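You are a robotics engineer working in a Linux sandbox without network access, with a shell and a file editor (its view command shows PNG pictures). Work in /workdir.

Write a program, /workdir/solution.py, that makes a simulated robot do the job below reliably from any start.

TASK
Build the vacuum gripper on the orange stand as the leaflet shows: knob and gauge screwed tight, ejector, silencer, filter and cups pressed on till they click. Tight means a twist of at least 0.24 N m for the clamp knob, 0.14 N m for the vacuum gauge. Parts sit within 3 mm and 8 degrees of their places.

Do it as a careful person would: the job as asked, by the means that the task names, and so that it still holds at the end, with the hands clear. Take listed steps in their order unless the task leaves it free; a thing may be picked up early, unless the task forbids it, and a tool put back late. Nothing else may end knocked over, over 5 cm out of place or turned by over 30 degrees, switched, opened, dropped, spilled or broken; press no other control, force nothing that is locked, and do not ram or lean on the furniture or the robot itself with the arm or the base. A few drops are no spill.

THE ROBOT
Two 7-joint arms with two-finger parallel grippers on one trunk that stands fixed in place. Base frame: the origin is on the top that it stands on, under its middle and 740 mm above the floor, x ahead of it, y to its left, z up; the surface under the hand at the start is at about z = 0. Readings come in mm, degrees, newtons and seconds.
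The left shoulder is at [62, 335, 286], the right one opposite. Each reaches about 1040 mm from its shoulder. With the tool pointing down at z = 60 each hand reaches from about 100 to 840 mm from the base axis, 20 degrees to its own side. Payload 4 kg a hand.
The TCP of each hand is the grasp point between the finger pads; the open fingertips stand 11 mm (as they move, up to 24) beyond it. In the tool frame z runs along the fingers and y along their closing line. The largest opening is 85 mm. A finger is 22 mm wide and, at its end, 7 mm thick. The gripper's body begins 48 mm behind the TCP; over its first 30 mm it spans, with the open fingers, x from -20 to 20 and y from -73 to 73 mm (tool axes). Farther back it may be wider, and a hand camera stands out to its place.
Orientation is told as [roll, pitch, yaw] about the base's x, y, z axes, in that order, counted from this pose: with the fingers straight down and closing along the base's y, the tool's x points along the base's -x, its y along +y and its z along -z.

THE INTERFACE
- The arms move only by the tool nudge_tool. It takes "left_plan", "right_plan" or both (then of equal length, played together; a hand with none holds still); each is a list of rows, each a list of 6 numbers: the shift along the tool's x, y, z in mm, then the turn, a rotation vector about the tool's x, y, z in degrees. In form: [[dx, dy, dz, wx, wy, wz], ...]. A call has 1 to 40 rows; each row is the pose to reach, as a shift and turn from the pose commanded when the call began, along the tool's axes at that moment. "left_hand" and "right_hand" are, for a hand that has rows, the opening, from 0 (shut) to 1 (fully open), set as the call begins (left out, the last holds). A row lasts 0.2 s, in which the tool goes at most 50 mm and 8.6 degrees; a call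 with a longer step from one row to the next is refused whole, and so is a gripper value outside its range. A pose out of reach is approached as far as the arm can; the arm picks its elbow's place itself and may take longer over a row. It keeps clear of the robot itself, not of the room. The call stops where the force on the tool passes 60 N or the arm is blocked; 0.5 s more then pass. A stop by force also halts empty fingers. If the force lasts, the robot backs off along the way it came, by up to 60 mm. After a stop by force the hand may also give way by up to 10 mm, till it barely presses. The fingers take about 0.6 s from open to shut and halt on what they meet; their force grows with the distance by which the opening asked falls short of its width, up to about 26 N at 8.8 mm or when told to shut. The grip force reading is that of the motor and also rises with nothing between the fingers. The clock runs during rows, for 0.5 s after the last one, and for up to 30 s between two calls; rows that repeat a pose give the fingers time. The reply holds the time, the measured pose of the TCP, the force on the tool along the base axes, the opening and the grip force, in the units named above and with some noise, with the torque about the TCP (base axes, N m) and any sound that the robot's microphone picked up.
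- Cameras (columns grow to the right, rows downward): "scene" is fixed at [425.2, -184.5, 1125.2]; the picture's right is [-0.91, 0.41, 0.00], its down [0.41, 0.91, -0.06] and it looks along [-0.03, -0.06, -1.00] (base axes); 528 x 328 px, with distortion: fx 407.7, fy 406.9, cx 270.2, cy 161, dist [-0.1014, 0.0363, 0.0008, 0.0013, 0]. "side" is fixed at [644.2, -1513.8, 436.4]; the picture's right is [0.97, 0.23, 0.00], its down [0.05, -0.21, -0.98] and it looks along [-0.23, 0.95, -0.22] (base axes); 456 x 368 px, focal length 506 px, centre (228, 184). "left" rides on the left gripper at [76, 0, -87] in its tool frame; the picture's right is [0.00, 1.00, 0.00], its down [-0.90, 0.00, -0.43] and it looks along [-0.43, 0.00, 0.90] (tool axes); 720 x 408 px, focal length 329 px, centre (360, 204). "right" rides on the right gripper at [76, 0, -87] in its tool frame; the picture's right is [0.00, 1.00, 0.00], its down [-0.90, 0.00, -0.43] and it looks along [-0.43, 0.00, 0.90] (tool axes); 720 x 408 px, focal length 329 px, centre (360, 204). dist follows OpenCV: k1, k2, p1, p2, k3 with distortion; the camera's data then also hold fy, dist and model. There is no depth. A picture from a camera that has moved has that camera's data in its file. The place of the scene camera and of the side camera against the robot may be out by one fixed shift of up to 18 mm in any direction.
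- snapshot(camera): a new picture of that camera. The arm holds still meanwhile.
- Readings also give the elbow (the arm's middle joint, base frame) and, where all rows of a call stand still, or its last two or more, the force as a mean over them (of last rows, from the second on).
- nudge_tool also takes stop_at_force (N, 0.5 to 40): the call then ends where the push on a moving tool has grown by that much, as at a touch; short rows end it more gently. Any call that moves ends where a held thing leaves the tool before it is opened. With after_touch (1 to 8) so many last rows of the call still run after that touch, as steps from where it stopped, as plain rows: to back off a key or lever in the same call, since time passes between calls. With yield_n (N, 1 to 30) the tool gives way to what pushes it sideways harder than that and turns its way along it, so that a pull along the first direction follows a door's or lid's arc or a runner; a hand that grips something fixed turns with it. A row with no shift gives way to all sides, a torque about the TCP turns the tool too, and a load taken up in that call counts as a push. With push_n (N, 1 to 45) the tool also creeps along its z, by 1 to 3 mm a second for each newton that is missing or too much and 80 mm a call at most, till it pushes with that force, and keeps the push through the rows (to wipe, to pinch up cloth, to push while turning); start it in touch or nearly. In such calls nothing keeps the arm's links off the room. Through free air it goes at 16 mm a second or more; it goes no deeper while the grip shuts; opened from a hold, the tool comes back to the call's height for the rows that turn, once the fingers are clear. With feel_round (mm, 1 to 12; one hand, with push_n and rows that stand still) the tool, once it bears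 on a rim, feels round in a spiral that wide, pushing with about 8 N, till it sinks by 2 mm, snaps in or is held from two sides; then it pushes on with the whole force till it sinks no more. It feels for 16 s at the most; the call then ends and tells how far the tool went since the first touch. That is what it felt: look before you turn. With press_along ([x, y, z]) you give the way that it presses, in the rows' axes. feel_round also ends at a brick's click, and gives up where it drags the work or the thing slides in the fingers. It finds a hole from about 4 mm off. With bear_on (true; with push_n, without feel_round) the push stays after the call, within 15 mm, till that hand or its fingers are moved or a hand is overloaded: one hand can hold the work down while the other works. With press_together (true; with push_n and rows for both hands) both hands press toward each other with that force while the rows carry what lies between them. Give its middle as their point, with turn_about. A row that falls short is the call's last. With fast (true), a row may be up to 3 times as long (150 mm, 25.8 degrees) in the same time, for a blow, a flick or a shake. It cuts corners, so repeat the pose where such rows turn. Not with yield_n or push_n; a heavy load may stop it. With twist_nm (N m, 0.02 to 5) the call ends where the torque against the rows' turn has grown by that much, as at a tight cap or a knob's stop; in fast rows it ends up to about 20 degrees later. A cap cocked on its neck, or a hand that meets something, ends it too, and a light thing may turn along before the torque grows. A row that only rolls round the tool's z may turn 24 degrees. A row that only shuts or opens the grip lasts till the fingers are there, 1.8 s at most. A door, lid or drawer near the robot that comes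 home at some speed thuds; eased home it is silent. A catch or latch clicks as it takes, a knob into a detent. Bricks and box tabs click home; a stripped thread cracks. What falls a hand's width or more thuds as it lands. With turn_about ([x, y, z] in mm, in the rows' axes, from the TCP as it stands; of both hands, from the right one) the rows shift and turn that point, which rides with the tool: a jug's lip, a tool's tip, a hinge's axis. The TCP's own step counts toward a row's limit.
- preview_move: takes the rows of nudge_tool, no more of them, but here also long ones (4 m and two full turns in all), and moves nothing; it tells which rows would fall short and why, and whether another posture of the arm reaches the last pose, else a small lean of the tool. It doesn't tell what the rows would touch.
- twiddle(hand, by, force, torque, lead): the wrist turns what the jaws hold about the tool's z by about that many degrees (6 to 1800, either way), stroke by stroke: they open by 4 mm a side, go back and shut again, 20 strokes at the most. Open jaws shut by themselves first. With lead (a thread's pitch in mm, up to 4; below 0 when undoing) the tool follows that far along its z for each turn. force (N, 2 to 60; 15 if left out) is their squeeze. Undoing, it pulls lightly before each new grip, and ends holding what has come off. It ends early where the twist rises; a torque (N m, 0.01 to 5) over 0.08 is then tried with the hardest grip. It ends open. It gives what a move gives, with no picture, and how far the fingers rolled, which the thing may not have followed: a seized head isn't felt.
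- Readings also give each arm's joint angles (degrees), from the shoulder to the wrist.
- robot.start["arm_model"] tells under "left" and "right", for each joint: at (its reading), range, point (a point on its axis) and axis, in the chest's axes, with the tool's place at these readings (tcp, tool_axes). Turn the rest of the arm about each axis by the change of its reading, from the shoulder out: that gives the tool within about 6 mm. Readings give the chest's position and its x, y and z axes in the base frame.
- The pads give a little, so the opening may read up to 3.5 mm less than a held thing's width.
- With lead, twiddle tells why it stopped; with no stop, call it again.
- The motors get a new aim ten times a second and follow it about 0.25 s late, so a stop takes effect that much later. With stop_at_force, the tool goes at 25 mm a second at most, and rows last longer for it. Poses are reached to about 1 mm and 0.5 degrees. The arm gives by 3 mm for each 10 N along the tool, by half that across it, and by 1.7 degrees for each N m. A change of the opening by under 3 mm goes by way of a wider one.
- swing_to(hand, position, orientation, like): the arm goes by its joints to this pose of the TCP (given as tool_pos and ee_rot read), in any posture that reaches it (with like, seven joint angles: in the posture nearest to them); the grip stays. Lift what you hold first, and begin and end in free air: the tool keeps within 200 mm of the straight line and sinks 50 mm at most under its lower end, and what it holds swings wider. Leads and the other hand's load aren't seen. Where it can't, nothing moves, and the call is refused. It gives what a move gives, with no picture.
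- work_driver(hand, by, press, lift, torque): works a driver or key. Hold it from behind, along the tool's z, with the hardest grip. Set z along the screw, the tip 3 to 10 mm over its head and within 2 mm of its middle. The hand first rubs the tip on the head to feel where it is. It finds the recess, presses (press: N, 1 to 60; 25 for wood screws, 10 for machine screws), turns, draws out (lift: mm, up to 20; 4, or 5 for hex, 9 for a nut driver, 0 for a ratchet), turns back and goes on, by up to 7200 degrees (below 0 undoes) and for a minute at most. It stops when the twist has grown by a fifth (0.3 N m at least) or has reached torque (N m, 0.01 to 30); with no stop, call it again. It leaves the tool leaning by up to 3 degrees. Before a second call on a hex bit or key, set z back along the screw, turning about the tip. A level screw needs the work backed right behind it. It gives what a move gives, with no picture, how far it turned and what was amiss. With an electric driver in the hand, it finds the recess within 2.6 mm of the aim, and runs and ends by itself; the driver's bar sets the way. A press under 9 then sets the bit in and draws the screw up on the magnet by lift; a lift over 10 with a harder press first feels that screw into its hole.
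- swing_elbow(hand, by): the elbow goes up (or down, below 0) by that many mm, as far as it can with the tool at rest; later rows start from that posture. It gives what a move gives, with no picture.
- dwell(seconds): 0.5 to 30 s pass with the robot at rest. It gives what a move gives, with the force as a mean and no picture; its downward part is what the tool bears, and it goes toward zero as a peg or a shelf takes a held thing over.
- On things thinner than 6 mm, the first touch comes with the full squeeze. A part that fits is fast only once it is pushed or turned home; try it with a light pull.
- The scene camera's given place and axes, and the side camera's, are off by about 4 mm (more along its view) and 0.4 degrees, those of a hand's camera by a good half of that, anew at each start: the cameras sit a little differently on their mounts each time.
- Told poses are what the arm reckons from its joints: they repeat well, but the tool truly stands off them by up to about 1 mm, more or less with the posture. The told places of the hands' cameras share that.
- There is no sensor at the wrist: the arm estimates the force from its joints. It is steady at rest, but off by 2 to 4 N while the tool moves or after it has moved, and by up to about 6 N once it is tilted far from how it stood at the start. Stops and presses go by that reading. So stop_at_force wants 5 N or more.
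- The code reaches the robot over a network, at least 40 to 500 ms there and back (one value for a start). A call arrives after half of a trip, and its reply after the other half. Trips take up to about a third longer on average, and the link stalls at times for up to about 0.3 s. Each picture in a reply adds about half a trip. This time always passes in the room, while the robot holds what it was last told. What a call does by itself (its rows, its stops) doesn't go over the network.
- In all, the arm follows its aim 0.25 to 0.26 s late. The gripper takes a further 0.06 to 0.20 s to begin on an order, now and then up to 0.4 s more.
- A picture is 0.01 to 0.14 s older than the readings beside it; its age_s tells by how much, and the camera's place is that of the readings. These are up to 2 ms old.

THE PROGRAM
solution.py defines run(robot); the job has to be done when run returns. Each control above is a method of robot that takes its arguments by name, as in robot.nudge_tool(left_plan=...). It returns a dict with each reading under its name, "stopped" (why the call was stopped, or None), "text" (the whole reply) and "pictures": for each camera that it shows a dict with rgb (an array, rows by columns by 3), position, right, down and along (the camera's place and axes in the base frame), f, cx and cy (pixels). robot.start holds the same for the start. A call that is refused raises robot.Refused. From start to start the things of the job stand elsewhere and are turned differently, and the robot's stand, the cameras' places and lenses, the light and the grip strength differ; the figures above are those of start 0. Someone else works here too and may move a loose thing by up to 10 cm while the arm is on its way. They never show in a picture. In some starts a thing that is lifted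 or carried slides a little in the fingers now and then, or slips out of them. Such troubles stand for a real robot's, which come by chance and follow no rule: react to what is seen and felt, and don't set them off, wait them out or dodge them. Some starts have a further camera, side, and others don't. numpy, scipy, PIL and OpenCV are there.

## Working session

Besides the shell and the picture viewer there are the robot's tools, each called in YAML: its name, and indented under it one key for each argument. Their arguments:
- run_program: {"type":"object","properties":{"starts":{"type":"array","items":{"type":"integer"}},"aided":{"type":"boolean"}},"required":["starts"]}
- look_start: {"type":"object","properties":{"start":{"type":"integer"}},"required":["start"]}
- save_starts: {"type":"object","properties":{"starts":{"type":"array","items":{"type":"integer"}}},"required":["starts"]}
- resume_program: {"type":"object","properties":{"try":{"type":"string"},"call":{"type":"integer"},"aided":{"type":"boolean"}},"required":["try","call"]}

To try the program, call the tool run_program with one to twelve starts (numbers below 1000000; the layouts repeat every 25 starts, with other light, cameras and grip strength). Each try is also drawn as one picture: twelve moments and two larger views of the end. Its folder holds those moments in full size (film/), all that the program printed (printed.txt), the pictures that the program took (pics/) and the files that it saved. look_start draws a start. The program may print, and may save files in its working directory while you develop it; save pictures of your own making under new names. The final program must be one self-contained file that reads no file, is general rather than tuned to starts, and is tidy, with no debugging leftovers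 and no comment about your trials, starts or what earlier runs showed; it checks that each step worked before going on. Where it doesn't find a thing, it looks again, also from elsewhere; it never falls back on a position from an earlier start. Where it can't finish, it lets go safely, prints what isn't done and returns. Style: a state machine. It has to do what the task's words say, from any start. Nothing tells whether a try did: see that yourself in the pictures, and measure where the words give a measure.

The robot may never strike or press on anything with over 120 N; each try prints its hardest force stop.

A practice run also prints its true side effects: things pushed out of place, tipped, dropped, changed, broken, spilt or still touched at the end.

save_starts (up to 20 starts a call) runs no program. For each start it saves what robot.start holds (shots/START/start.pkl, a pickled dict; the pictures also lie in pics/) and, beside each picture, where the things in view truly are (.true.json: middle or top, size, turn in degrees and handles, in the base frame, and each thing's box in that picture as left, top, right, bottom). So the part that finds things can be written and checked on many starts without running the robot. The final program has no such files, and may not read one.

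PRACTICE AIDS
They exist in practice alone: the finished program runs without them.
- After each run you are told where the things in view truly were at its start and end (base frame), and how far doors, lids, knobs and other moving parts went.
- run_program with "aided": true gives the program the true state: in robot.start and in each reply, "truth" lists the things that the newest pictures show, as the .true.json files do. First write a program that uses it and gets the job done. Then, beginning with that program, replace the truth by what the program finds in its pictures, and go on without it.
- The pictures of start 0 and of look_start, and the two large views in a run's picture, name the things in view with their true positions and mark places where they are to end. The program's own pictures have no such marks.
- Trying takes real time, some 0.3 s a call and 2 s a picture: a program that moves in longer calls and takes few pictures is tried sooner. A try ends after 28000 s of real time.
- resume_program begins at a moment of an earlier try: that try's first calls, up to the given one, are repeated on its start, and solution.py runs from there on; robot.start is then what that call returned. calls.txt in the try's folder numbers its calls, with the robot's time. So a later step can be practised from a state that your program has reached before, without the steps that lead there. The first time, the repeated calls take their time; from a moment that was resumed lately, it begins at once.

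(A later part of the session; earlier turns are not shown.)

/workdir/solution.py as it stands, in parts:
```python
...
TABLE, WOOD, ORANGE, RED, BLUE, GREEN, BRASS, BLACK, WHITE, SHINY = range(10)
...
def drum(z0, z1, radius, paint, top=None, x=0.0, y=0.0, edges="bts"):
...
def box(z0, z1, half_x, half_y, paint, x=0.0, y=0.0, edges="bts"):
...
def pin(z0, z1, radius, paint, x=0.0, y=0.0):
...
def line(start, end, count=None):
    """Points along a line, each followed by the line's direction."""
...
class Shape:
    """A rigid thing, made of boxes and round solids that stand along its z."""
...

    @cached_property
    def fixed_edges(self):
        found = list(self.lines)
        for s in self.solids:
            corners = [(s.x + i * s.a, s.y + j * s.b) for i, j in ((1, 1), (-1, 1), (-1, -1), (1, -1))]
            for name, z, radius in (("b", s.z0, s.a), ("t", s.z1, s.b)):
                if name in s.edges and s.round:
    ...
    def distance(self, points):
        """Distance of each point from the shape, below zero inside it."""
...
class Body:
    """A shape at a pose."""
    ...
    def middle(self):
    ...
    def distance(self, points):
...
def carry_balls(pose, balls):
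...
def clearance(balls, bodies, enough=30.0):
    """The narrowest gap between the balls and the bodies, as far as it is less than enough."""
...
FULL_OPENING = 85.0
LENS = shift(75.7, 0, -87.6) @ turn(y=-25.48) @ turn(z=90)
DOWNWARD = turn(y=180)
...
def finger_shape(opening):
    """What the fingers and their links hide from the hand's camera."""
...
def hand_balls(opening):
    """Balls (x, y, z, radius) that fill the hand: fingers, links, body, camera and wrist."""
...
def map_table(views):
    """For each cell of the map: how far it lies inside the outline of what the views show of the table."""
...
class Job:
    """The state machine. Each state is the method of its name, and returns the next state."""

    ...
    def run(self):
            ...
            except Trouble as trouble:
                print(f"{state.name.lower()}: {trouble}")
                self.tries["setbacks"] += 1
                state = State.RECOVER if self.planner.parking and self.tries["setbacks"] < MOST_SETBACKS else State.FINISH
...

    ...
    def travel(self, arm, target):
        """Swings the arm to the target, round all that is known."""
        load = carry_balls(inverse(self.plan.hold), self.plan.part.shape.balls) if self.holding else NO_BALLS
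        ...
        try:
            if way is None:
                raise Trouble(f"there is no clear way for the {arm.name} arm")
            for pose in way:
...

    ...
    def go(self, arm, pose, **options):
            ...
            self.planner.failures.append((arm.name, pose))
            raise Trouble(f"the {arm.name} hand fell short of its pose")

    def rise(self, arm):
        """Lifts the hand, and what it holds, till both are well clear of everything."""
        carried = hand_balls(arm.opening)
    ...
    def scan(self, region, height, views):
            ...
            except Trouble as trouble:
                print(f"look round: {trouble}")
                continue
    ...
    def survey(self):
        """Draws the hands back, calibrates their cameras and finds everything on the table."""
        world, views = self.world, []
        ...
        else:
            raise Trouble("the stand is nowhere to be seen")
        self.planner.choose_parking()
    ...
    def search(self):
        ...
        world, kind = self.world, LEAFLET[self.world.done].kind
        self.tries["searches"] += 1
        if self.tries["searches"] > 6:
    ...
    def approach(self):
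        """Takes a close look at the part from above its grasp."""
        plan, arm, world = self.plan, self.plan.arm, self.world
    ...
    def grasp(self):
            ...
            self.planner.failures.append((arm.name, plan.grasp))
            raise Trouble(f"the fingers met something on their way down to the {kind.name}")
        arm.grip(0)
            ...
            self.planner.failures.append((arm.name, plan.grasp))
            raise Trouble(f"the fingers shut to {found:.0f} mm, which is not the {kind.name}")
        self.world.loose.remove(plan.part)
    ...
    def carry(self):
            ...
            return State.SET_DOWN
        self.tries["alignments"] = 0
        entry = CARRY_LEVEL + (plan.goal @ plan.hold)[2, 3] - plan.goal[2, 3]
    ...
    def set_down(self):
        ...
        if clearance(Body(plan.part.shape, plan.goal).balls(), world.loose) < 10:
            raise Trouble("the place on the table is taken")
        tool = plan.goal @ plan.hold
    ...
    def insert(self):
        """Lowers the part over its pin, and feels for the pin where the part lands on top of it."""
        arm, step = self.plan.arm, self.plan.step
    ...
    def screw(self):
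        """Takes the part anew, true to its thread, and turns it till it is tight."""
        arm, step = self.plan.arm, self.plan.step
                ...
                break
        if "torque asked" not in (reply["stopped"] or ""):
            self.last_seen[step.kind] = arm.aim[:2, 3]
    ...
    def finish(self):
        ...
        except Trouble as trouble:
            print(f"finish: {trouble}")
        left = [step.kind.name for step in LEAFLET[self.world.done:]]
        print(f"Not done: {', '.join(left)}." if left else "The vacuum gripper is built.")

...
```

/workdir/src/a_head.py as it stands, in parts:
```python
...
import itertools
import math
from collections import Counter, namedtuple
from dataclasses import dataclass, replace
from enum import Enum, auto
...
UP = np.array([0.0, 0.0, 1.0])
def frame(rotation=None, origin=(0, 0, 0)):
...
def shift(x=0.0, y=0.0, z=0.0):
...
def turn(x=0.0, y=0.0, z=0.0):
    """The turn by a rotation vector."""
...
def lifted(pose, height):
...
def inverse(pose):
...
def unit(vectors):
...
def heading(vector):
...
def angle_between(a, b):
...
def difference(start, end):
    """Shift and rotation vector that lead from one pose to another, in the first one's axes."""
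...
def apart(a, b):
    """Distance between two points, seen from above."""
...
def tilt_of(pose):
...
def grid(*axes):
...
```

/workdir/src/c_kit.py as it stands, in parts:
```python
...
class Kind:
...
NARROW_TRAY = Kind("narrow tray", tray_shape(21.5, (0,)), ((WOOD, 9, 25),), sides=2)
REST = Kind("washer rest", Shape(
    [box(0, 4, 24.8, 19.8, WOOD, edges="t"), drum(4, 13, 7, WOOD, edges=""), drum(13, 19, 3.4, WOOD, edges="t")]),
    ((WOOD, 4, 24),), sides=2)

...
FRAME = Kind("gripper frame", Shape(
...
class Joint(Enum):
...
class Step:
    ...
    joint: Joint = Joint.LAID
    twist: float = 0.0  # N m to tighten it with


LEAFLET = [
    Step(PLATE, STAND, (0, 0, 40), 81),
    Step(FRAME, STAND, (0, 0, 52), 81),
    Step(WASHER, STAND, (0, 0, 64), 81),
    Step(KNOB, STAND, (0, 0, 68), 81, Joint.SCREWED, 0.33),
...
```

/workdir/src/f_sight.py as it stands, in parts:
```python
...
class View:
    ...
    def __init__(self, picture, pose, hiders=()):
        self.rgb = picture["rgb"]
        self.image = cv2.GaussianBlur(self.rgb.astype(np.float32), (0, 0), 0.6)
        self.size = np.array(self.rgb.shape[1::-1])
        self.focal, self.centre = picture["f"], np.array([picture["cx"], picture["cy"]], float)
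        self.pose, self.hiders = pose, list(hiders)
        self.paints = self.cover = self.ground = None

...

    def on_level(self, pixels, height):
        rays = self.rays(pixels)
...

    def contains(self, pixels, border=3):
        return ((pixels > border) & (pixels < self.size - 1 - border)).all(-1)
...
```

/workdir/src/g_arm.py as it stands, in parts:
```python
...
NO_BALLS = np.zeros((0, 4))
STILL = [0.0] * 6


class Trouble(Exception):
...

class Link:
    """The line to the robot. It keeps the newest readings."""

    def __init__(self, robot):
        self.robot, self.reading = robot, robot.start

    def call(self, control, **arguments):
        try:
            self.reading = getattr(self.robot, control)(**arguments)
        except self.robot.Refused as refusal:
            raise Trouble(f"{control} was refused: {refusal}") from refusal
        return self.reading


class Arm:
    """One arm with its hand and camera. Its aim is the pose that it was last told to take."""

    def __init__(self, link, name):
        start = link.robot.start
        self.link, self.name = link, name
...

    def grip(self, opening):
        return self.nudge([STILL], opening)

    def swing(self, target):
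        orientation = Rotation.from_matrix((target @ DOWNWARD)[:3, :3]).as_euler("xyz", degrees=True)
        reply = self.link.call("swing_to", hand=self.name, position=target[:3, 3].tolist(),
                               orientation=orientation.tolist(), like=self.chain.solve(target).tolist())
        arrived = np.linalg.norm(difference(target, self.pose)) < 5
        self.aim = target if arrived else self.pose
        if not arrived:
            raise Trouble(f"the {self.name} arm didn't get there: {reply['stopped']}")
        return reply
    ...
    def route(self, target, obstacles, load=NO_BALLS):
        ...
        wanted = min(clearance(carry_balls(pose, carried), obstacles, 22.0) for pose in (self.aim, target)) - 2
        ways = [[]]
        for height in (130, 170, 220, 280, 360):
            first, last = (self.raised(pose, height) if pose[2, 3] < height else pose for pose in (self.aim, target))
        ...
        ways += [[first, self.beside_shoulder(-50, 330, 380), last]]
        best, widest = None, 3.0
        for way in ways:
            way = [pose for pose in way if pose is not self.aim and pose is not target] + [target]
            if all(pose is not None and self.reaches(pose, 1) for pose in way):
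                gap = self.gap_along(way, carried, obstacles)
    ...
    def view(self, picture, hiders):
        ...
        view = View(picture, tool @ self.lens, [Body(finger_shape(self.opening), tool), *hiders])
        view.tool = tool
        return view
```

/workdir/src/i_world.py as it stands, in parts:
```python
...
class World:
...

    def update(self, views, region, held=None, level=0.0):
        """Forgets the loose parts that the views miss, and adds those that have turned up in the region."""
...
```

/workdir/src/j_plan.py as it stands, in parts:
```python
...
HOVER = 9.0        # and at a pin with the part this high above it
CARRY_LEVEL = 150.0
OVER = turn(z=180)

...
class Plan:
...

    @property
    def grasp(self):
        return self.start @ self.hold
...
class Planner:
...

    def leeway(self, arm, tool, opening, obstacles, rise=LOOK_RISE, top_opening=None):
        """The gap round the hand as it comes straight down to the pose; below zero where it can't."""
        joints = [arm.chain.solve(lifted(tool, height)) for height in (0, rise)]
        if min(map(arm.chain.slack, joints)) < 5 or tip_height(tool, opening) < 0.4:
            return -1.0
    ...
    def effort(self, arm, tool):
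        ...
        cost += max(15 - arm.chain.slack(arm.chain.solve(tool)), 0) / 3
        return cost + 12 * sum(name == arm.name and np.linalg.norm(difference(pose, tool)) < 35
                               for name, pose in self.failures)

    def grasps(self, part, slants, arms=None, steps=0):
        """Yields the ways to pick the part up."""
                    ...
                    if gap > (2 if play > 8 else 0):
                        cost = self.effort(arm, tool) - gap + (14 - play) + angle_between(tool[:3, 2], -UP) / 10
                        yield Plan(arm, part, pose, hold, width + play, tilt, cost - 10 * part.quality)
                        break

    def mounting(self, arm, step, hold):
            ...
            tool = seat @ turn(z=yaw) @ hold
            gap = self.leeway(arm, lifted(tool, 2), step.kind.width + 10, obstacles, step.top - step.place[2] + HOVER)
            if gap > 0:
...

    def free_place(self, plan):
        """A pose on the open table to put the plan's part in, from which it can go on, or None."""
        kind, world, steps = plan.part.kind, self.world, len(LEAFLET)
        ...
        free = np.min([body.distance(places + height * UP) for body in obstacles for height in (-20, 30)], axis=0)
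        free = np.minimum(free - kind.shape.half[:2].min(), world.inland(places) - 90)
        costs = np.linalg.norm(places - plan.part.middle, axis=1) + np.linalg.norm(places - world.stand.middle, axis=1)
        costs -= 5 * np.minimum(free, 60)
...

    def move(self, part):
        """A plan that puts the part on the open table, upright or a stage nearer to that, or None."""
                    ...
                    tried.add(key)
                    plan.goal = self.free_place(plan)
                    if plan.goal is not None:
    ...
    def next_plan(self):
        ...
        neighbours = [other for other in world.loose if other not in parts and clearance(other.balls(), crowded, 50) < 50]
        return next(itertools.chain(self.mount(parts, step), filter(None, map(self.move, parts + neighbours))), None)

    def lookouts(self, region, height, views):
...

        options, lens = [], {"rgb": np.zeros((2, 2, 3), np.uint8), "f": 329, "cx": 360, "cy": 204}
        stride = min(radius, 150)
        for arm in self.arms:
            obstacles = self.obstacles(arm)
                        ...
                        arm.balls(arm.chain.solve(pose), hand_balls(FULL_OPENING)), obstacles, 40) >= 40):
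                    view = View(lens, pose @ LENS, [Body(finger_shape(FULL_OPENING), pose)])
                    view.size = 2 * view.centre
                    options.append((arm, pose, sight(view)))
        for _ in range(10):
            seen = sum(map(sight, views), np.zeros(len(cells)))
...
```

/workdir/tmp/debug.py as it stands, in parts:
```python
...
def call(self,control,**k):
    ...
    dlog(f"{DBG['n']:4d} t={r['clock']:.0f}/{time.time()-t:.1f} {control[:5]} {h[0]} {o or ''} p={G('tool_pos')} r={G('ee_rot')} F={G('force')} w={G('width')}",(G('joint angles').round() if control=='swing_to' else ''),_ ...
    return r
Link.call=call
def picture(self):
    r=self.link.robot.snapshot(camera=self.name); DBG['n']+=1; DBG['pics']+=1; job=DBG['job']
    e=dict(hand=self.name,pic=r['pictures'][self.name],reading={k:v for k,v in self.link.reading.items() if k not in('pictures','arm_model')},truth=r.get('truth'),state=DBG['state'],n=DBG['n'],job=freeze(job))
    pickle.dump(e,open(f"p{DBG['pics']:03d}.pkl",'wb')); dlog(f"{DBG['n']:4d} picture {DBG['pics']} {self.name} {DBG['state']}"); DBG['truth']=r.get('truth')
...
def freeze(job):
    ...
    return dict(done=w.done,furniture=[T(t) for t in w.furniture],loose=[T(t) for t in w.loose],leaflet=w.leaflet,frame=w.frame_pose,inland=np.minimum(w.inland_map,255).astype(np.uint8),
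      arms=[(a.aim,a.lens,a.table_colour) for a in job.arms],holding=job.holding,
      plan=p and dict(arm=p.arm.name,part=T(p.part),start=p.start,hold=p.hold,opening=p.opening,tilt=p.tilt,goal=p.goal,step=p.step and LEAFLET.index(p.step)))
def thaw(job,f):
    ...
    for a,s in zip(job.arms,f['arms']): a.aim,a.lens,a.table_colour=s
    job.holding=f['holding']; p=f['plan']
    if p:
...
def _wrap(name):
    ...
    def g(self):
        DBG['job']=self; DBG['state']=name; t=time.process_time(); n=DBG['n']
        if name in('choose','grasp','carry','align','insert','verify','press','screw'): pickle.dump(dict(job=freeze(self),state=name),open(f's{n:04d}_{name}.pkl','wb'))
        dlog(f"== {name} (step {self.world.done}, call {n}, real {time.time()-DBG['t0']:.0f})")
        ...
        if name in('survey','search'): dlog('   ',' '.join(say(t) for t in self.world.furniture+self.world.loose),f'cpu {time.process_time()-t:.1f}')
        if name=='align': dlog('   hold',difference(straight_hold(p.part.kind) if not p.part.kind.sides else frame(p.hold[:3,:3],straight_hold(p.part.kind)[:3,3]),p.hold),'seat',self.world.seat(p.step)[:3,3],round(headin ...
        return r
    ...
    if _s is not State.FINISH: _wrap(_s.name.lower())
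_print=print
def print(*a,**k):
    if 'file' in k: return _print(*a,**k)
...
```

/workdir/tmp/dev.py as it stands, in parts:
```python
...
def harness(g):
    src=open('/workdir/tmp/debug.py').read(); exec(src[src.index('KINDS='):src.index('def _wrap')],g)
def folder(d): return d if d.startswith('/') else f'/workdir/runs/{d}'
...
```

View /workdir/start0/pics/000_scene.png

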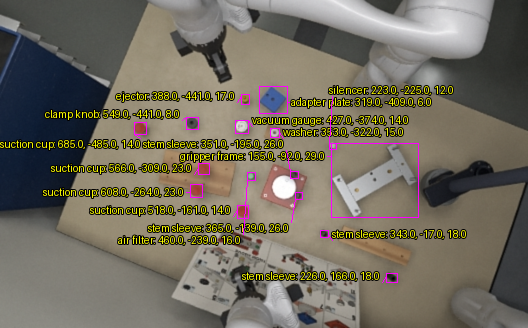

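```bash
cd /workdir && cp -r src tmp/src_before_rewrite && python3 - <<'EOF'
import re
def sub(f,a,b,n=1):
    s=open(f).read(); assert s.count(a)>=1,(f,a); assert n==0 or s.count(a)==n,(f,a,s.count(a)); open(f,'w').write(s.replace(a,b))
def between(f,a,b,new):
    s=open(f).read(); i=s.index(a); j=s.index(b,i) if b else len(s); open(f,'w').write(s[:i]+new+s[j:])

sub('src/c_kit.py','''REST = Kind("washer rest", Shape(
    [box(0, 4, 24.8, 19.8, WOOD, edges="t"), drum(4, 13, 7, WOOD, edges=""), drum(13, 19, 3.4, WOOD, edges="t")]),
    ((WOOD, 4, 24),), sides=2)''','''REST = Kind("washer rest", Shape(
    [box(0, 4, 24.8, 19.8, WOOD, edges="t"), drum(4, 13, 7, WOOD, edges="")]), ((WOOD, 4, 24),), sides=2)''')
sub('src/c_kit.py','''    twist: float = 0.0  # N m to tighten it with
''','''    twist: float = 0.0  # N m to tighten it with

    @property
    def entry(self):
        """How high over its seat the part meets its pin."""
        return self.top - self.place[2]
''')

sub('src/f_sight.py','''        self.image = cv2.GaussianBlur(self.rgb.astype(np.float32), (0, 0), 0.6)
''','')
sub('src/f_sight.py','''    @property
    def eye(self):''','''    @cached_property
    def image(self):
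        return cv2.GaussianBlur(self.rgb.astype(np.float32), (0, 0), 0.6)

    @property
    def eye(self):''')
between('src/f_sight.py','    def on_level(','    def contains(','')

between('src/g_arm.py','class Link:','class Arm:','''class Link:
    """The line to the robot. It keeps the newest readings, and whether the last catch heard took or came apart."""

    def __init__(self, robot):
        self.robot, self.reading = robot, robot.start
        self.clicked = False

    def call(self, control, **arguments):
        try:
            self.reading = getattr(self.robot, control)(**arguments)
        except self.robot.Refused as refusal:
            raise Trouble(f"{control} was refused: {refusal}") from refusal
        for heard in re.findall(r"heard:.*", self.reading["text"]):
            for sound in re.findall(r"snap|click|pop", heard):
                self.clicked = sound != "pop"
        return self.reading


''')
sub('src/a_head.py','import math\n','import math\nimport re\n')
sub('src/g_arm.py','''    def grip(self, opening):
        return self.nudge([STILL], opening)
''','''    def grip(self, opening):
        return self.nudge([STILL], opening)

    def feel_round(self):
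        """Feels straight down and round about for a hole, then eases off."""
        force = 11
        reply = self.nudge([STILL] * 3, push_n=force, press_along=(-self.aim[2, :3]).tolist(), feel_round=4)
        if "now the measured" not in reply["text"]:
            self.aim = lifted(self.pose, -GIVE * force)
            self.glide(self.pose, rest=0)
''')
sub('src/g_arm.py','STILL = [0.0] * 6\n','STILL = [0.0] * 6\nGIVE = 0.3  # mm that the arm gives along the tool for each newton\n')
between('src/g_arm.py','        ways = [[]]\n','        best, widest = None, 3.0','''        firsts, lasts = ([(0, []), *((height, [self.raised(pose, height)]) for height in (130, 170, 220, 280, 360)
                                     if height > pose[2, 3] + 10)] for pose in (self.aim, target))
        pairs = sorted(itertools.product(firsts, lasts), key=lambda pair: pair[0][0] ** 2 + pair[1][0] ** 2)
        ways = [[*first, *last, target] for (_, first), (_, last) in pairs]
        ways += [[*firsts[-1][1], self.beside_shoulder(outward, 330, 380), *lasts[-1][1], target] for outward in (-50, 0)]
''')
sub('src/g_arm.py','''            way = [pose for pose in way if pose is not self.aim and pose is not target] + [target]
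''','')
sub('src/g_arm.py','''        view.tool = tool
        return view
''','''        view.tool = tool
        return view

    def outlook(self, tool):
        """A view that tells what the camera would take in with the hand open at this pose."""
        return View(self.link.robot.start["pictures"][self.name], tool @ LENS, [Body(finger_shape(FULL_OPENING), tool)])
''')
sub('src/f_sight.py','self.paints = self.cover = self.ground = None','self.tool = self.paints = self.cover = self.ground = None')

between('src/i_world.py','    def update(self',None,'''    def update(self, views, region, held=None):
        """Forgets the loose parts that the views miss, and adds those that have turned up in the region."""
        loose, self.loose = self.loose, []
        self.expect(views, held)
        offsets = grid(*[np.arange(-4.0, 5, 2)] * 2, [0.0])
        for part in loose:
            gain, _, whole = np.array([view.rate(part, offsets, 16)[:, 0] for view in views]).T
            if gain.sum(1).max() >= -0.1 * whole.max():
                self.loose.append(part)
        for view, part in itertools.product(views, self.loose):
            view.expect_also(part)
        missing = self.missing(held)
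        kinds = dict.fromkeys(step.kind for step in LEAFLET[self.done:])
        self.loose += self.detect(views, {kind: 1 for kind in kinds if kind.sides and missing[kind]}, region)
        self.loose += self.detect(views, {kind: missing[kind] for kind in kinds if not kind.sides}, region)

    def find_fallen(self, views):
        """Adds the missing parts that have fallen onto what is built so far."""
        tier = min(self.done, 2)
        support, level = [self.stand, *self.assembly(tier)][-1], LEAFLET[tier].place[2]
        self.expect(views)
        found = self.detect(views, self.missing(), (self.stand.middle[:2], 120), level, least=0.62)
        self.loose += [part for part in found if support.distance([(*part.middle[:2], level)])[0] < 2]

    def refit(self, view, steps, hiders=()):
        """Fits the stand, and the frame if it is among so many steps, to a close view of them."""
        reaches, mounted = (8, 5, 3, 2, 1.5), self.assembly(steps)
        self.stand.pose, self.frame_pose = levelled(self.stand.pose, 0), None
        move, _ = fit_edges([view], [self.stand], (1.5, 1.5, 0.6, 0, 0, 0.7), reaches, [*mounted, *self.loose, *hiders])
        self.stand.pose = move @ self.stand.pose
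        if steps > 1:
            pose = levelled(mounted[1].pose, LEAFLET[1].place[2])
            move, _ = fit_edges([view], [Body(FRAME.shape, pose)], (2, 2, 0.6, 0, 0, 3), (12, *reaches),
                                [*mounted[2:], *hiders])
            self.frame_pose = move @ pose

    def measure(self, view, step):
        """The share of its edges that the view shows of the step's part on its pin, and its height over its seat."""
        fits = []
        for height in np.arange(0, step.entry + 3, 5):
            move, share = fit_edges([view], [Body(step.kind.shape, lifted(self.seat(step), height))],
                                    (0.6, 0.6, 3, 0, 0, 3 * bool(step.kind.sides)), (6, 4, 3, 2, 1.5), self.bodies())
            fits.append((share - 0.05 * (height > 0), height + move[2, 3]))
        return max(fits)


''')

f='src/j_plan.py'
sub(f,'CARRY_LEVEL = 150.0\n','')
sub(f,'''    def leeway(self, arm, tool''','''    def blame(self, arm, tool):
        """How often this pose of the tool, or one that is only rolled from it, has led to trouble."""
        ways = [difference(pose, tool) for culprit, pose in self.failures if culprit is arm]
        return sum(1.0 if abs(way[5]) < 35 else 0.4 for way in ways if np.linalg.norm(way[:5]) < 15)

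    def leeway(self, arm, tool''')
sub(f,'< 5 or tip_height(tool, opening) < 0.4:','< 5 or tip_height(tool, opening) < 0.4 or self.blame(arm, tool) >= 2:')
between(f,'        return cost + 12 * sum(','    def grasps','''        return cost + 12 * self.blame(arm, tool)

''')
sub(f,'''                        cost = self.effort(arm, tool) - gap + (14 - play) + angle_between(tool[:3, 2], -UP) / 10
                        yield Plan(arm, part, pose, hold, width + play, tilt, cost - 10 * part.quality)
''','''                        hidden = not arm.outlook(lifted(tool, LOOK_RISE)).shows(part.middle[None], obstacles)[0]
                        cost = self.effort(arm, tool) - gap + (14 - play) + angle_between(tool[:3, 2], -UP) / 10
                        yield Plan(arm, part, pose, hold, width + play, tilt, cost + 8 * hidden - 10 * part.quality)
''')
sub(f,'step.top - step.place[2] + HOVER','step.entry + HOVER')
sub(f,'''    def free_place(self, plan):
        """A pose on the open table to put the plan's part in, from which it can go on, or None."""''','''    def free_place(self, plan, avoid=()):
        """A pose on the open table, far from what is to be avoided, from which the plan's part can go on, or None."""''')
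sub(f,'''        free = np.minimum(free - kind.shape.half[:2].min(), world.inland(places) - 90)
''','''        free = np.min([free, *(body.distance(places) - 35 for body in avoid)], axis=0)
        free = np.minimum(free - kind.shape.half[:2].min(), world.inland(places) - 90)
''')
sub(f,'    def move(self, part):','    def move(self, part, avoid=()):')
sub(f,'plan.goal = self.free_place(plan)','plan.goal = self.free_place(plan, avoid)')
sub(f,'''        return next(itertools.chain(self.mount(parts, step), filter(None, map(self.move, parts + neighbours))), None)
''','''        plans = itertools.chain(self.mount(parts, step), map(self.move, parts),
                                (self.move(other, crowded) for other in neighbours))
        return next(filter(None, plans), None)
''')
sub(f,'''        options, lens = [], {"rgb": np.zeros((2, 2, 3), np.uint8), "f": 329, "cx": 360, "cy": 204}
        stride = min(radius, 150)
''','''        options, stride = [], min(radius, 150)
''')
sub(f,'''                    view = View(lens, pose @ LENS, [Body(finger_shape(FULL_OPENING), pose)])
                    view.size = 2 * view.centre
                    options.append((arm, pose, sight(view)))
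''','''                    options.append((arm, pose, sight(arm.outlook(pose))))
''')
EOF
cat > src/k_job.py <<'EOF'
# ---------------------------------------------------------------- the job

TOUCH = 8.0   # the push that tells of a touch
PLAY = 11.0   # how much wider than a part the fingers open to let it go
MOST_TRIES = Counter(setbacks=12, trips=24, looks=60, searches=12, verifications=8)   # within one step of the leaflet


class State(Enum):
    SURVEY = auto()
    CHOOSE = auto()
    SEARCH = auto()
    APPROACH = auto()
    GRASP = auto()
    CARRY = auto()
    SET_DOWN = auto()
    ALIGN = auto()
    INSERT = auto()
    SCREW = auto()
    PRESS = auto()
    VERIFY = auto()
    RETAKE = auto()
    RECOVER = auto()
    FINISH = auto()


class Job:
    """The state machine. Each state is the method of its name, and returns the next state."""

    def __init__(self, robot):
        self.link = Link(robot)
        self.arms = [Arm(self.link, "left"), Arm(self.link, "right")]
        self.world = World(self.arms)
        self.planner = Planner(self.arms, self.world)
        self.plan = None
        self.hold = None         # the tool's pose in the axes of the plan's part, while that is in the fingers
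        self.on_pin = None       # how high over its seat the part is, once it has left the fingers there
        self.felt_home = False   # whether it was felt to seat, to click or to come tight
        self.in_sight = None     # the loose part that the hand has just had a close look at
        self.lead = None         # the region in which a part has gone missing
        self.tries = Counter()

    def run(self):
        state = State.SURVEY
        while state is not State.FINISH and self.tries["setbacks"] < MOST_TRIES["setbacks"] + 4:
            try:
                state = getattr(self, state.name.lower())()
            except Trouble as trouble:
                print(f"{state.name.lower()}: {trouble}")
                self.tries["setbacks"] += 1
                state = State.RECOVER
        self.finish()

    # -- the part in the fingers

    @property
    def holding(self):
        return self.hold is not None

    @property
    def held(self):
        return Thing.at(self.plan.part.kind, self.plan.arm.pose @ inverse(self.hold))

    def load(self, arm):
        """Balls that fill what the arm holds, in tool axes."""
        if self.holding and arm is self.plan.arm:
            return carry_balls(inverse(self.hold), self.plan.part.shape.balls)
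        return NO_BALLS

    def dropped(self):
        return self.holding and self.plan.arm.opening < 8

    def check_hold(self):
        if self.dropped():
            raise Trouble(f"the {self.plan.part.kind.name} has slipped out of the fingers")

    def take(self, tool):
        """Lowers the open fingers to the pose and shuts them on the plan's part."""
        arm, kind = self.plan.arm, self.plan.part.kind
        arm.glide(tool, step=10, stop_at_force=TOUCH)
        if arm.pose[2, 3] - tool[2, 3] > 2.5:
            raise Trouble(f"the fingers met something on their way down to the {kind.name}")
        arm.grip(0)
        found = arm.opening
        if not -4.5 < found - kind.width < 2:
            arm.grip(max(self.plan.opening, found + 8))
            raise Trouble(f"the fingers shut to {found:.0f} mm, which is not the {kind.name}")
        self.hold = self.plan.hold

    def let_go(self):
        self.plan.arm.grip(self.plan.part.kind.width + PLAY)
        self.hold = None

    def measure_hold(self, view):
        """Fits the held part to the view, since it may have slid or turned between the pads."""
        part = Body(self.plan.part.shape, view.tool @ inverse(self.hold))
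        anchor, fits = frame(view.tool[:3, :3], part.middle), []
        for slip in (np.eye(4), *(shift(z=slide) for slide in (5, 10)), *(shift(slide) for slide in (-10, -5, 5, 10)),
                     *(turn(y=pitch) for pitch in (-12, 12))):
            guess = anchor @ slip @ inverse(anchor)
            move, share = fit_edges([view], [Body(part.shape, guess @ part.pose)], (3, 0.3, 3, 0.2, 4, 0.3),
                                    (8, 5, 3, 2, 1.5), anchor=guess @ anchor)
            fits.append((share - 0.05 * bool(fits), move @ guess))
        _, move = max(fits, key=lambda fit: fit[0])
        change = difference(anchor, move @ anchor)
        if np.linalg.norm(change[:3]) < 2.5 and abs(change[4]) < 4:
            move, _ = fit_edges([view], [part], (1.5, 0.2, 0.6, 0.1, 0.5, 0.2), (6, 4, 3, 2, 1.5), anchor=anchor)
        self.hold = inverse(move @ part.pose) @ view.tool

    def over_seat(self, height):
        """The tool's pose that has the part this high above its seat, as they were last seen."""
        plan = self.plan
        seat = self.world.seat(plan.step)
        yaw = 0 if plan.step.kind.sides else heading(plan.goal[:, 0]) - heading(seat[:, 0])
        return seat @ shift(z=height) @ turn(z=yaw) @ (self.hold if self.holding else plan.hold)

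    def height(self):
        """How high above its seat the part is, by the pose of the tool."""
        return self.plan.arm.pose[2, 3] - self.over_seat(0)[2, 3]

    def lower(self, depth):
        """Goes straight down till the part touches, or would be that far below its seat."""
        arm = self.plan.arm
        arm.glide(lifted(arm.aim, self.over_seat(-depth)[2, 3] - arm.aim[2, 3]), step=3, rest=0, stop_at_force=TOUCH)
        self.check_hold()

    # -- getting about

    def go(self, arm, pose, **options):
        """A straight move through free air, that has to arrive."""
        for _ in range(2):
            reply = arm.glide(pose, **options)
            self.check_hold()
            if np.linalg.norm(difference(arm.pose, pose)) < 3:
                return
            if reply["stopped"]:
                break
            arm.aim = arm.pose
        raise Trouble(f"the {arm.name} hand fell short of its pose")

    def rise(self, arm):
        """Lifts the hand, and what it holds, till both are well clear of everything."""
        carried, obstacles = np.r_[hand_balls(arm.opening), self.load(arm)], [TABLE_TOP, *self.world.bodies()]
        poses = [lifted(arm.aim, height) for height in range(10, 161, 10)]
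        pose = max([arm.aim, *(pose for pose in poses if arm.reaches(pose, 2))],
                   key=lambda pose: clearance(carry_balls(pose, carried), obstacles, 28))
        if pose is not arm.aim:
            arm.glide(pose, step=15, rest=0)
            self.check_hold()

    def travel(self, arm, target):
        """Swings the arm to the target, round all that is known."""
        self.rise(arm)
        way = arm.route(target, [TABLE_TOP, *self.world.bodies(), *self.planner.other(arm).bodies()], self.load(arm))
        if way is None:
            raise Trouble(f"there is no clear way for the {arm.name} arm")
        for pose in way:
            arm.swing(pose)
            self.check_hold()

    def park(self, arm):
        if np.linalg.norm(difference(arm.aim, self.planner.parking[arm])) > 10:
            self.travel(arm, self.planner.parking[arm])

    def set_out(self, arm, opening):
        """Clears the other arm away and opens this one's fingers in free air."""
        self.park(self.planner.other(arm))
        if abs(arm.opening - opening) > 3:
            self.rise(arm)
            arm.grip(opening)

    def come_down_to(self, arm, pose):
        """Brings the hand to the pose from straight above."""
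        if apart(arm.aim[:3, 3], pose[:3, 3]) > 12 or np.linalg.norm(difference(arm.aim, pose)[3:]) > 16:
            self.travel(arm, lifted(pose, 30) if arm.reaches(lifted(pose, 30)) else pose)
        self.go(arm, pose)

    # -- looking

    def look(self, arm):
        view = arm.view(arm.picture(), self.planner.other(arm).bodies())
        view.judge_paints(arm.table_colour)
        return view

    def scan(self, region, height, views=()):
        """These views and further ones of the region, from as many places as it takes."""
        views, self.in_sight = list(views), None
        for arm, pose in self.planner.lookouts(region, height, views):
            try:
                self.set_out(arm, FULL_OPENING)
                self.travel(arm, pose)
            except Trouble as trouble:
                print(f"look round: {trouble}")
                continue
            views.append(self.look(arm))
            if region is EVERYWHERE:
                views[-1].expect(self.world.bodies())
                self.world.inland_map = np.maximum(self.world.inland_map, map_table(views))
        return views

    def doubt(self, part):
        """Forgets where the part was, so that it is looked for round there."""
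        self.world.loose.remove(part)
        self.lead = (part.middle[:2], 130 + part.shape.reach / 2)

    def look_closely(self, arm, part):
        """Checks from above that the part is where it is thought to be, and notes what has changed round it."""
        view = self.look(arm)
        if not self.world.confirm(view, part):
            self.doubt(part)
            raise Trouble(f"the {part.kind.name} isn't as it was")
        self.world.update([view], (part.middle[:2], 90))
        self.in_sight = part

    # -- the states

    def survey(self):
        """Draws the hands back, calibrates their cameras and finds everything on the table."""
        world, views = self.world, []
        for arm in self.arms:
            arm.glide(lifted(arm.aim, max(350 - arm.aim[2, 3], 0)), rest=0, opening=FULL_OPENING)
            offset = arm.aim[:2, 3] - arm.chain.shoulder[:2]
            arm.glide(shift(*unit(offset) * 300 - offset) @ arm.aim, step=45)
        for yaw in (0, 50, 100):
            for arm in self.arms:
                arm.swing(shift(270, 150 * arm.side - 50, 350) @ turn(z=arm.side * yaw) @ DOWNWARD)
            for arm in self.arms:
                picture = arm.picture()
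                if arm.table_colour is None:
                    arm.lens = calibrate_lens([self.link.robot.start["pictures"][arm.name], picture])
                    arm.table_colour = arm.view(picture, ()).table_colour()
                views.append(arm.view(picture, self.planner.other(arm).bodies()))
                views[-1].judge_paints(arm.table_colour)
            if world.find_stand(views):
                break
        else:
            raise Trouble("the stand is nowhere to be seen")
        self.planner.choose_parking()
        world.expect(views)
        views = self.scan(EVERYWHERE, 300, views) + self.scan((world.stand.middle[:2], 90), 190)
        world.find_furniture(views)
        world.update(views, EVERYWHERE)
        return State.SEARCH if world.missing() else State.CHOOSE

    def choose(self):
        """Decides which part goes where next."""
        last, self.plan = self.plan, None
        if self.world.done == len(LEAFLET) or self.tries - MOST_TRIES:
            return State.FINISH
        plan = self.plan = None if self.lead else self.planner.next_plan()
        if plan is None:
            return State.SEARCH
        way = difference(plan.arm.aim, lifted(plan.grasp, LOOK_RISE))
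        there = np.linalg.norm(way[:3]) < 14 and np.linalg.norm(way[3:]) < 17
        return State.GRASP if there and plan.part is self.in_sight and plan.arm is last.arm else State.APPROACH

    def search(self):
        """Looks afresh where a part has gone missing or, with no such lead, all over the table; then on the assembly."""
        world, kind = self.world, LEAFLET[self.world.done].kind
        self.tries["searches"] += 1
        region, self.lead = self.lead or EVERYWHERE, None
        if region is EVERYWHERE:
            self.tries["searches"] += 2
            self.planner.failures.clear()
            world.loose = [part for part in world.loose if part.kind is not kind]
        views = self.scan(region, (260 if region is EVERYWHERE else 210) + 20 * (self.tries["searches"] // 3 % 3 - 1))
        if views:
            world.update(views, region)
        if world.missing() and apart(region[0], world.stand.middle) < region[1]:
            views = self.scan((world.stand.middle[:2], 120), 230, views)
            if views:
                world.find_fallen(views)
        return State.CHOOSE

    def approach(self):
        """Takes a close look at the part from above its grasp."""
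        plan = self.plan
        self.tries["looks"] += 1
        self.set_out(plan.arm, wide_opening(plan.part.kind))
        self.come_down_to(plan.arm, lifted(plan.grasp, LOOK_RISE))
        self.look_closely(plan.arm, plan.part)
        return State.CHOOSE

    def grasp(self):
        """Picks the part up."""
        plan = self.plan
        self.tries["trips"] += 1
        self.in_sight = None
        self.go(plan.arm, lifted(plan.grasp, LOOK_RISE - 12), opening=plan.opening)
        self.doubt(plan.part)
        self.take(plan.grasp)
        self.lead = None
        self.go(plan.arm, lifted(plan.grasp, 25), step=8, rest=0)
        return State.CARRY

    def carry(self):
        """Brings the part over its place. The frame hides the stand, so it stops beside it for a look."""
        plan, arm = self.plan, self.plan.arm
        if plan.step is None:
            self.come_down_to(arm, lifted(plan.goal @ self.hold, 45))
            return State.SET_DOWN
        self.tries["alignments"] = 0
        hover = plan.step.entry + HOVER
        asides = [shift(*plan.goal[:3, 1] * side) @ self.over_seat(hover + 20) for side in (-80, 80)]
        aside = next((pose for pose in asides if arm.reaches(pose, 8)), None)
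        if plan.step.kind is FRAME and aside is not None:
            self.come_down_to(arm, aside)
            self.world.refit(self.look(arm), self.world.done, [self.held])
            self.go(arm, self.over_seat(hover + 20))
        self.come_down_to(arm, self.over_seat(hover))
        return State.ALIGN

    def set_down(self):
        """Stands the part on the table, and looks how it has come to rest."""
        plan, arm, world = self.plan, self.plan.arm, self.world
        view = self.look(arm)
        self.measure_hold(view)
        world.update([view], (plan.goal[:2, 3], 70), held=self.held)
        part, tool = Thing.at(plan.part.kind, plan.goal), plan.goal @ self.hold
        if clearance(part.balls(), world.loose) < 10:
            raise Trouble("the place on the table is taken")
        self.go(arm, lifted(tool, 14))
        arm.glide(lifted(tool, -5), step=3, rest=0, stop_at_force=6)
        self.check_hold()
        self.let_go()
        world.loose.append(part)
        arm.glide(lifted(arm.aim, 25), step=8, rest=0)
        self.go(arm, lifted(tool, LOOK_RISE), opening=wide_opening(part.kind))
        self.look_closely(arm, part)
        return State.CHOOSE

    def align(self):
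        """Measures the held part and its pin in one picture, and brings them in line."""
        arm, step = self.plan.arm, self.plan.step
        self.tries["alignments"] += 1
        if self.tries["alignments"] > 3:
            raise Trouble(f"the {step.kind.name} doesn't go onto its pin")
        view = self.look(arm)
        self.measure_hold(view)
        if step.kind is not FRAME:
            self.world.refit(view, self.world.done, [self.held])
        if tilt_of(self.hold) < 168 or not -6 < arm.opening - step.kind.width < 3:
            raise Trouble(f"the {step.kind.name} has turned in the fingers")
        self.go(arm, self.over_seat(step.entry + 4), step=5, rest=2)
        return State.INSERT

    def insert(self):
        """Lowers the part over its pin, and feels for the pin where the part lands on top of it."""
        arm, step = self.plan.arm, self.plan.step
        self.link.clicked = self.felt_home = False
        self.lower(3)
        while self.height() > (2.5 if step.joint is Joint.LAID else step.entry - 2.2) and not self.link.clicked:
            stuck = self.height()
            arm.feel_round()
            self.check_hold()
            if self.height() > stuck - 1.5:
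                self.go(arm, self.over_seat(step.entry + HOVER), step=8)
                return State.ALIGN
            self.lower(3)
        self.on_pin = self.height()
        if step.joint is Joint.LAID:
            self.felt_home = True
            self.let_go()
        return {Joint.LAID: State.VERIFY, Joint.SCREWED: State.SCREW, Joint.PRESSED: State.PRESS}[step.joint]

    def screw(self):
        """Takes the part anew, true to its thread, and turns it till it is tight."""
        arm, step = self.plan.arm, self.plan.step
        true = arm.aim @ inverse(self.hold) @ self.plan.hold
        self.let_go()
        self.go(arm, lifted(true, self.over_seat(self.on_pin)[2, 3] - true[2, 3]))
        stopped = None
        while not stopped and self.height() > -3:
            stopped = self.link.call("twiddle", hand=arm.name, by=1080, force=15, torque=step.twist, lead=1.25)["stopped"]
            arm.aim = arm.pose
        self.felt_home = "torque asked" in (stopped or "")
        return State.VERIFY

    def press(self):
        """Presses the part on, a little harder each time, till it clicks."""
        for depth in (6, 9):
            if not self.link.clicked:
                self.lower(depth)
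        self.let_go()
        self.felt_home = self.link.clicked
        return State.VERIFY

    def verify(self):
        """Looks whether the part sits at its place, from further sides if the first look leaves doubt."""
        arm, world, step = self.plan.arm, self.world, self.plan.step
        self.tries["verifications"] += 1
        above = max(step.entry, step.kind.shape.height - step.kind.tip) + 28
        arm.glide(lifted(arm.aim, max(above - self.height(), 0)), step=10)
        arm.grip(wide_opening(step.kind))
        sides = [pose for pose in (self.over_seat(above + 15) @ turn(z=yaw) for yaw in (70, -70)) if arm.reaches(pose)]
        sightings = []
        for side in (None, *sides):
            if side is not None:
                self.travel(arm, side)
            view = self.look(arm)
            world.refit(view, world.done + 1)
            sightings.append(world.measure(view, step))
            share, height = sightings[-1]
            if share > 0.4 and height < 4 if self.felt_home else step.joint is Joint.LAID and share > 0.6 and height < 2:
                print(f"The {step.kind.name} is on.")
                world.done += 1
                self.on_pin, self.lead, self.tries = None, None, Counter()
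                self.planner.failures.clear()
                return State.CHOOSE
        share, self.on_pin = max(sightings)
        if share > 0.55 and not self.tries - MOST_TRIES:
            return State.RETAKE
        self.on_pin, self.lead = None, (world.seat(step)[:2, 3], 200)
        raise Trouble(f"the {step.kind.name} isn't at its place")

    def retake(self):
        """Takes hold of a part that is on its pin but not home."""
        plan, tool = self.plan, self.over_seat(max(self.on_pin, 0))
        print(f"The {plan.step.kind.name} isn't home yet.")
        self.come_down_to(plan.arm, lifted(tool, LOOK_RISE - 12))
        plan.arm.grip(plan.step.kind.width + PLAY)
        self.take(tool)
        self.on_pin, self.tries["alignments"] = None, 0
        return State.INSERT

    def recover(self):
        """Gets the hands into free air. A part that is still held goes back to the table."""
        plan, self.in_sight = self.plan, None
        if self.dropped():
            self.hold, self.felt_home, self.lead = None, False, (plan.arm.pose[:2, 3], 200)
            self.on_pin = 0.0 if plan.step and apart(self.lead[0], plan.goal[:2, 3]) < 15 else None
        elif plan:
            self.planner.failures.append((plan.arm, plan.goal @ plan.hold if self.holding else plan.grasp))
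        for arm in self.arms:
            arm.aim = arm.pose
            self.rise(arm)
        if self.holding:
            self.on_pin = None
            plan = replace(plan, part=self.held, start=self.held.pose, hold=self.hold, step=None)
            self.plan = replace(plan, goal=self.planner.free_place(plan))
            return State.FINISH if self.plan.goal is None else State.CARRY
        if self.on_pin is not None:
            return State.VERIFY
        return State.CHOOSE if self.planner.parking else State.SURVEY

    def finish(self):
        """Puts down what is held, takes the hands away and tells what is left to do."""
        try:
            if self.holding:
                arm = self.plan.arm
                arm.glide(lifted(arm.aim, -arm.aim[2, 3]), step=12, rest=0, stop_at_force=TOUCH)
                self.let_go()
            for arm in self.planner.parking:
                self.park(arm)
        except Trouble as trouble:
            print(f"finish: {trouble}")
        left = [step.kind.name for step in LEAFLET[self.world.done:]]
        print(f"Not done: {', '.join(left)}." if left else "The vacuum gripper is built.")


def run(robot):
    Job(robot).run()
EOF
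python3 - <<'EOF'
f='/workdir/tmp/debug.py'; s=open(f).read()
s=s.replace("holding=job.holding,","hold=job.hold,on_pin=job.on_pin,felt=job.felt_home,lead=job.lead,")
s=s.replace("job.holding=f['holding']; p=f['plan']","p=f['plan']; job.hold=f['hold'] if 'hold' in f else (p['hold'] if f['holding'] else None); job.on_pin=f.get('on_pin'); job.felt_home=f.get('felt',False); job.lead=f.get('lead')")
s=s.replace("if name in('choose','grasp','carry','align','insert','verify','press','screw'):","if name!='survey':")
s=s.replace("if name=='align': dlog('   hold',difference(straight_hold(p.part.kind) if not p.part.kind.sides else frame(p.hold[:3,:3],straight_hold(p.part.kind)[:3,3]),p.hold),'seat'","if name=='align': dlog('   hold',difference(p.hold,self.hold),'seat'")
s=s.replace("        return r\n    setattr(Job","        if name=='insert': dlog(f'   height {self.on_pin} clicked {self.link.clicked}')\n        return r\n    setattr(Job")
s=s.replace("_print=print\n","""_measure=World.measure
def measure(self,view,step):
    r=_measure(self,view,step); dlog(f'   measure {step.kind.name} share {r[0]:.2f} height {r[1]:.1f}'); return r
World.measure=measure
_mh=Job.measure_hold
def mh(self,view):
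    _mh(self,view); d=difference(self.plan.hold,self.hold)
    if np.linalg.norm(d)>2.5: dlog('   SLID',self.plan.part.kind.name,d)
Job.measure_hold=mh
_print=print
""")
open(f,'w').write(s)
EOF
tmp/mk.sh; python3 -m pyflakes solution.py 2>&1 | head; grep -h heard runs/015*/log.txt | sed -e 's/the force on the tool changed by as much as was asked.*/FORCE/; s/r=\[[^]]*\]//' | cut -c1-150 | head -30; grep -c feel_round runs/015*/log.txt
```

```text
built
python3.13: No module named pyflakes
 244 t=749/2.9 nudge r {'stop_at_force': 8.0} p=[ 357.4 -142.9   94.2]  F=[-1.1 -2.   0.7] w=22.1  heard: snap | stopped in row 6 (right hand): FORCE
 269 t=786/2.2 nudge l {'stop_at_force': 8.0} p=[ 358.6 -142.3  119.4]  F=[-1.3  2.1  4.6] w=16.1  heard: snap
 241 t=779/3.3 nudge r {'stop_at_force': 8.0} p=[352.2 -54.2  93.4]  F=[-0.7 -1.6  0.4] w=21.6  heard: snap | stopped in row 6 (right hand): FORCE
 246 t=784/2.2 nudge r {'push_n': 32} p=[352.4 -53.6  87.8]  F=[-3.7 -4.7 20.8] w=21.3  heard: pop
 265 t=808/2.4 nudge r {'stop_at_force': 8.0} p=[352.4 -54.1 119.2]  F=[ 0.2 -0.6  1.2] w=16.1  heard: snap, snap | stopped in row 6 (right hand): FOR
 272 t=816/1.8 nudge r {'right_hand': 0.32} p=[352.  -53.3 114. ]  F=[-0.9 -1.1  1.1] w=26.8  heard: pop
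 378 t=1036/2.2 nudge r {'stop_at_force': 8.0} p=[ 353.4 -154.5   94. ]  F=[ 0.3  2.2 -0.6] w=22.0  heard: snap | stopped in row 6 (right hand): FORCE
 404 t=1078/1.9 nudge l {'stop_at_force': 8.0} p=[ 352.  -154.5  119.2]  F=[-2.6  1.6  5.3] w=15.6  heard: snap
 448 t=1149/2.9 nudge r {'stop_at_force': 8.0} p=[ 353.7 -111.7   97.7]  F=[ 1.  -0.5  1. ] w=20.4  heard: snap | stopped in row 6 (right hand): FORCE
 552 t=1336/3.3 nudge r {'stop_at_force': 8.0} p=[ 400.5 -289.4  132. ]  F=[2.2 4.1 0.5] w=30.4  heard: snap | stopped in row 6 (right hand): FORCE
 577 t=1370/3.5 nudge r {'stop_at_force': 8.0} p=[ 304.2 -288.1  131.4]  F=[ 0.3  0.4 -0.4] w=31.2  heard: snap | stopped in row 6 (right hand): FORCE
 604 t=1422/2.7 nudge l {'stop_at_force': 8.0} p=[ 400.5 -112.9  131.5]  F=[-1.5 -0.4  3.8] w=30.8  heard: snap
 630 t=1460/2.2 nudge l {'stop_at_force': 8.0} p=[ 304.5 -112.4  131. ]  F=[-3.2  1.1  5. ] w=31.6  heard: snap
runs/015_start200/log.txt:0
runs/015_start205/log.txt:2
runs/015_start207/log.txt:0
runs/015_start209/log.txt:3
```

```bash
cd /workdir && grep -h -B5 -A3 feel_round runs/015_start205/log.txt runs/015_start209/log.txt | sed -e 's/the force on the tool changed by as much as was asked.*/FORCE/; s/r=\[[^]]*\]//' | cut -c1-330
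```

```text
 191 picture 41 left align
   hold [ 0.6  0.  -0.3 -0.  -0.1 -0. ] seat [352.4 -99.2  67.5] -89.9
== insert (step 3, call 191, real 409)
 192 t=426/2.0 nudge l  p=[352.7 -99.1 112.8]  F=[-2.9  1.2  1.8] w=30.7  
 193 t=427/2.2 nudge l {'stop_at_force': 8.0} p=[352.4 -99.7 107.1]  F=[-1.8  1.5 -0.1] w=30.7  stopped in row 5 (left hand): FORCE
 194 t=437/13.0 nudge l {'push_n': 11, 'feel_round': 4} p=[ 352.5 -100.5  102.9]  F=[-1.4  3.1  2.1] w=30.7  the left tool went since the first touch: [-0.3, -0.8, -4.2] | stopped in row 3 (left hand): it sank and bears again, or is held from two sides; the commanded pose is now the measured one
== screw (step 3, call 194, real 426)
 195 t=438/1.1 nudge l {'left_hand': 0.51} p=[ 352.5 -100.5  102.9]  F=[-1.3  1.9  1.9] w=43.2  
 196 t=439/0.8 nudge l  p=[352.9 -99.4 103.3]  F=[-0.9 -0.2  0.5] w=43.2  
--
 216 picture 44 right align
   hold [ 0.2  0.   1.9  0.  -4.9 -0. ] seat [ 351.8 -158.7   64.4] -90.1
== insert (step 4, call 216, real 658)
 217 t=652/1.4 nudge r  p=[ 352.4 -158.8  110. ]  F=[-0.6 -0.6  0.6] w=32.5  
 218 t=653/1.6 nudge r {'stop_at_force': 8.0} p=[ 351.6 -158.4  107.8]  F=[ 0.1 -1.   0.6] w=32.5  stopped in row 4 (right hand): FORCE
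 219 t=657/4.8 nudge r {'push_n': 11, 'feel_round': 4} p=[ 351.9 -157.3  101.6]  F=[-0.5 -0.2  1.5] w=32.5  the right tool went since the first touch: [0.5, 1.2, -6.2] | stopped in row 3 (right hand): it sank and bears again, or is held from two sides; the commanded pose is now the measured one
== screw (step 4, call 219, real 666)
 220 t=658/0.9 nudge r {'right_hand': 0.52} p=[ 351.9 -157.3  101.5]  F=[-0.4 -1.   0.8] w=44.5  
 221 t=659/0.6 nudge r  p=[ 351.6 -158.3  103.6]  F=[ 0.1 -0.1  1.1] w=44.5  
--
 144 picture 31 right align
   hold [1.  0.1 0.3 0.  0.  0. ] seat [ 353.3 -199.6   52.3] -89.9
== insert (step 1, call 144, real 327)
 145 t=332/1.4 nudge r  p=[ 354.  -200.5  106.6]  F=[-0.6 -0.9 -5. ] w=52.0  
 146 t=333/1.4 nudge r {'stop_at_force': 8.0} p=[ 353.3 -200.9  103.3]  F=[ 0.4 -1.6 -2.5] w=52.0  stopped in row 4 (right hand): FORCE
 147 t=351/18.9 nudge r {'push_n': 11, 'feel_round': 4} p=[ 355.2 -200.6  103.1]  F=[ 0.4  0.8 -1.6] w=52.0  the right tool went since the first touch: [2.0, -0.3, -0.2]
 148 t=351/1.3 nudge r  p=[ 354.2 -201.7  104.6]  F=[ 1.  0. -7.] w=52.0  
 149 t=353/1.5 nudge r  p=[ 352.6 -201.4  113.1]  F=[-0.3 -1.4 -6.4] w=52.0  
== align (step 1, call 149, real 351)
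 150 picture 32 right align
   hold [1.2 0.  0.3 0.  0.  0. ] seat [ 353.3 -199.6   52.3] -89.9
== insert (step 1, call 150, real 352)
 151 t=354/2.0 nudge r  p=[ 352.4 -201.5  108.4]  F=[ 1.3 -1.  -5.5] w=52.0  
 152 t=356/1.7 nudge r {'stop_at_force': 8.0} p=[ 352.3 -201.8  103.2]  F=[-0.3  0.8 -3.9] w=52.0  stopped in row 5 (right hand): FORCE
 153 t=373/21.3 nudge r {'push_n': 11, 'feel_round': 4} p=[ 353.9 -200.9  103. ]  F=[-0.4  0.   0.7] w=52.0  the right tool went since the first touch: [1.6, 0.8, 0.0]
 154 t=374/1.5 nudge r  p=[ 354.3 -200.9  104.4]  F=[ 0.  -1.  -5.4] w=52.0  
 155 t=375/1.2 nudge r  p=[ 354.2 -200.6  113.9]  F=[ 0.   0.9 -7. ] w=52.0  
== align (step 1, call 155, real 380)
 156 picture 33 right align
   hold [1.2 0.1 0.2 0.  0.  0. ] seat [ 353.3 -199.6   52.3] -89.9
== insert (step 1, call 156, real 381)
 157 t=376/1.6 nudge r  p=[ 354.2 -200.5  108.8]  F=[-0.4  0.3 -5.9] w=52.0  
 158 t=378/1.8 nudge r {'stop_at_force': 8.0} p=[ 354.1 -200.6  103.1]  F=[-0.8 -0.4 -5.4] w=52.0  stopped in row 4 (right hand): FORCE
 159 t=395/25.0 nudge r {'push_n': 11, 'feel_round': 4} p=[ 354.4 -201.7  103.1]  F=[ 2.9 -0.6  2.9] w=52.0  the right tool went since the first touch: [0.2, -1.4, 0.0]
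 160 t=396/1.5 nudge r  p=[ 351.5 -202.1  104.1]  F=[ 1.2  1.7 -6.2] w=52.0  
 161 t=397/1.6 nudge r  p=[ 351.4 -200.7  112.9]  F=[ 0.2 -0.5 -5.7] w=52.0  
== align (step 1, call 161, real 413)
```

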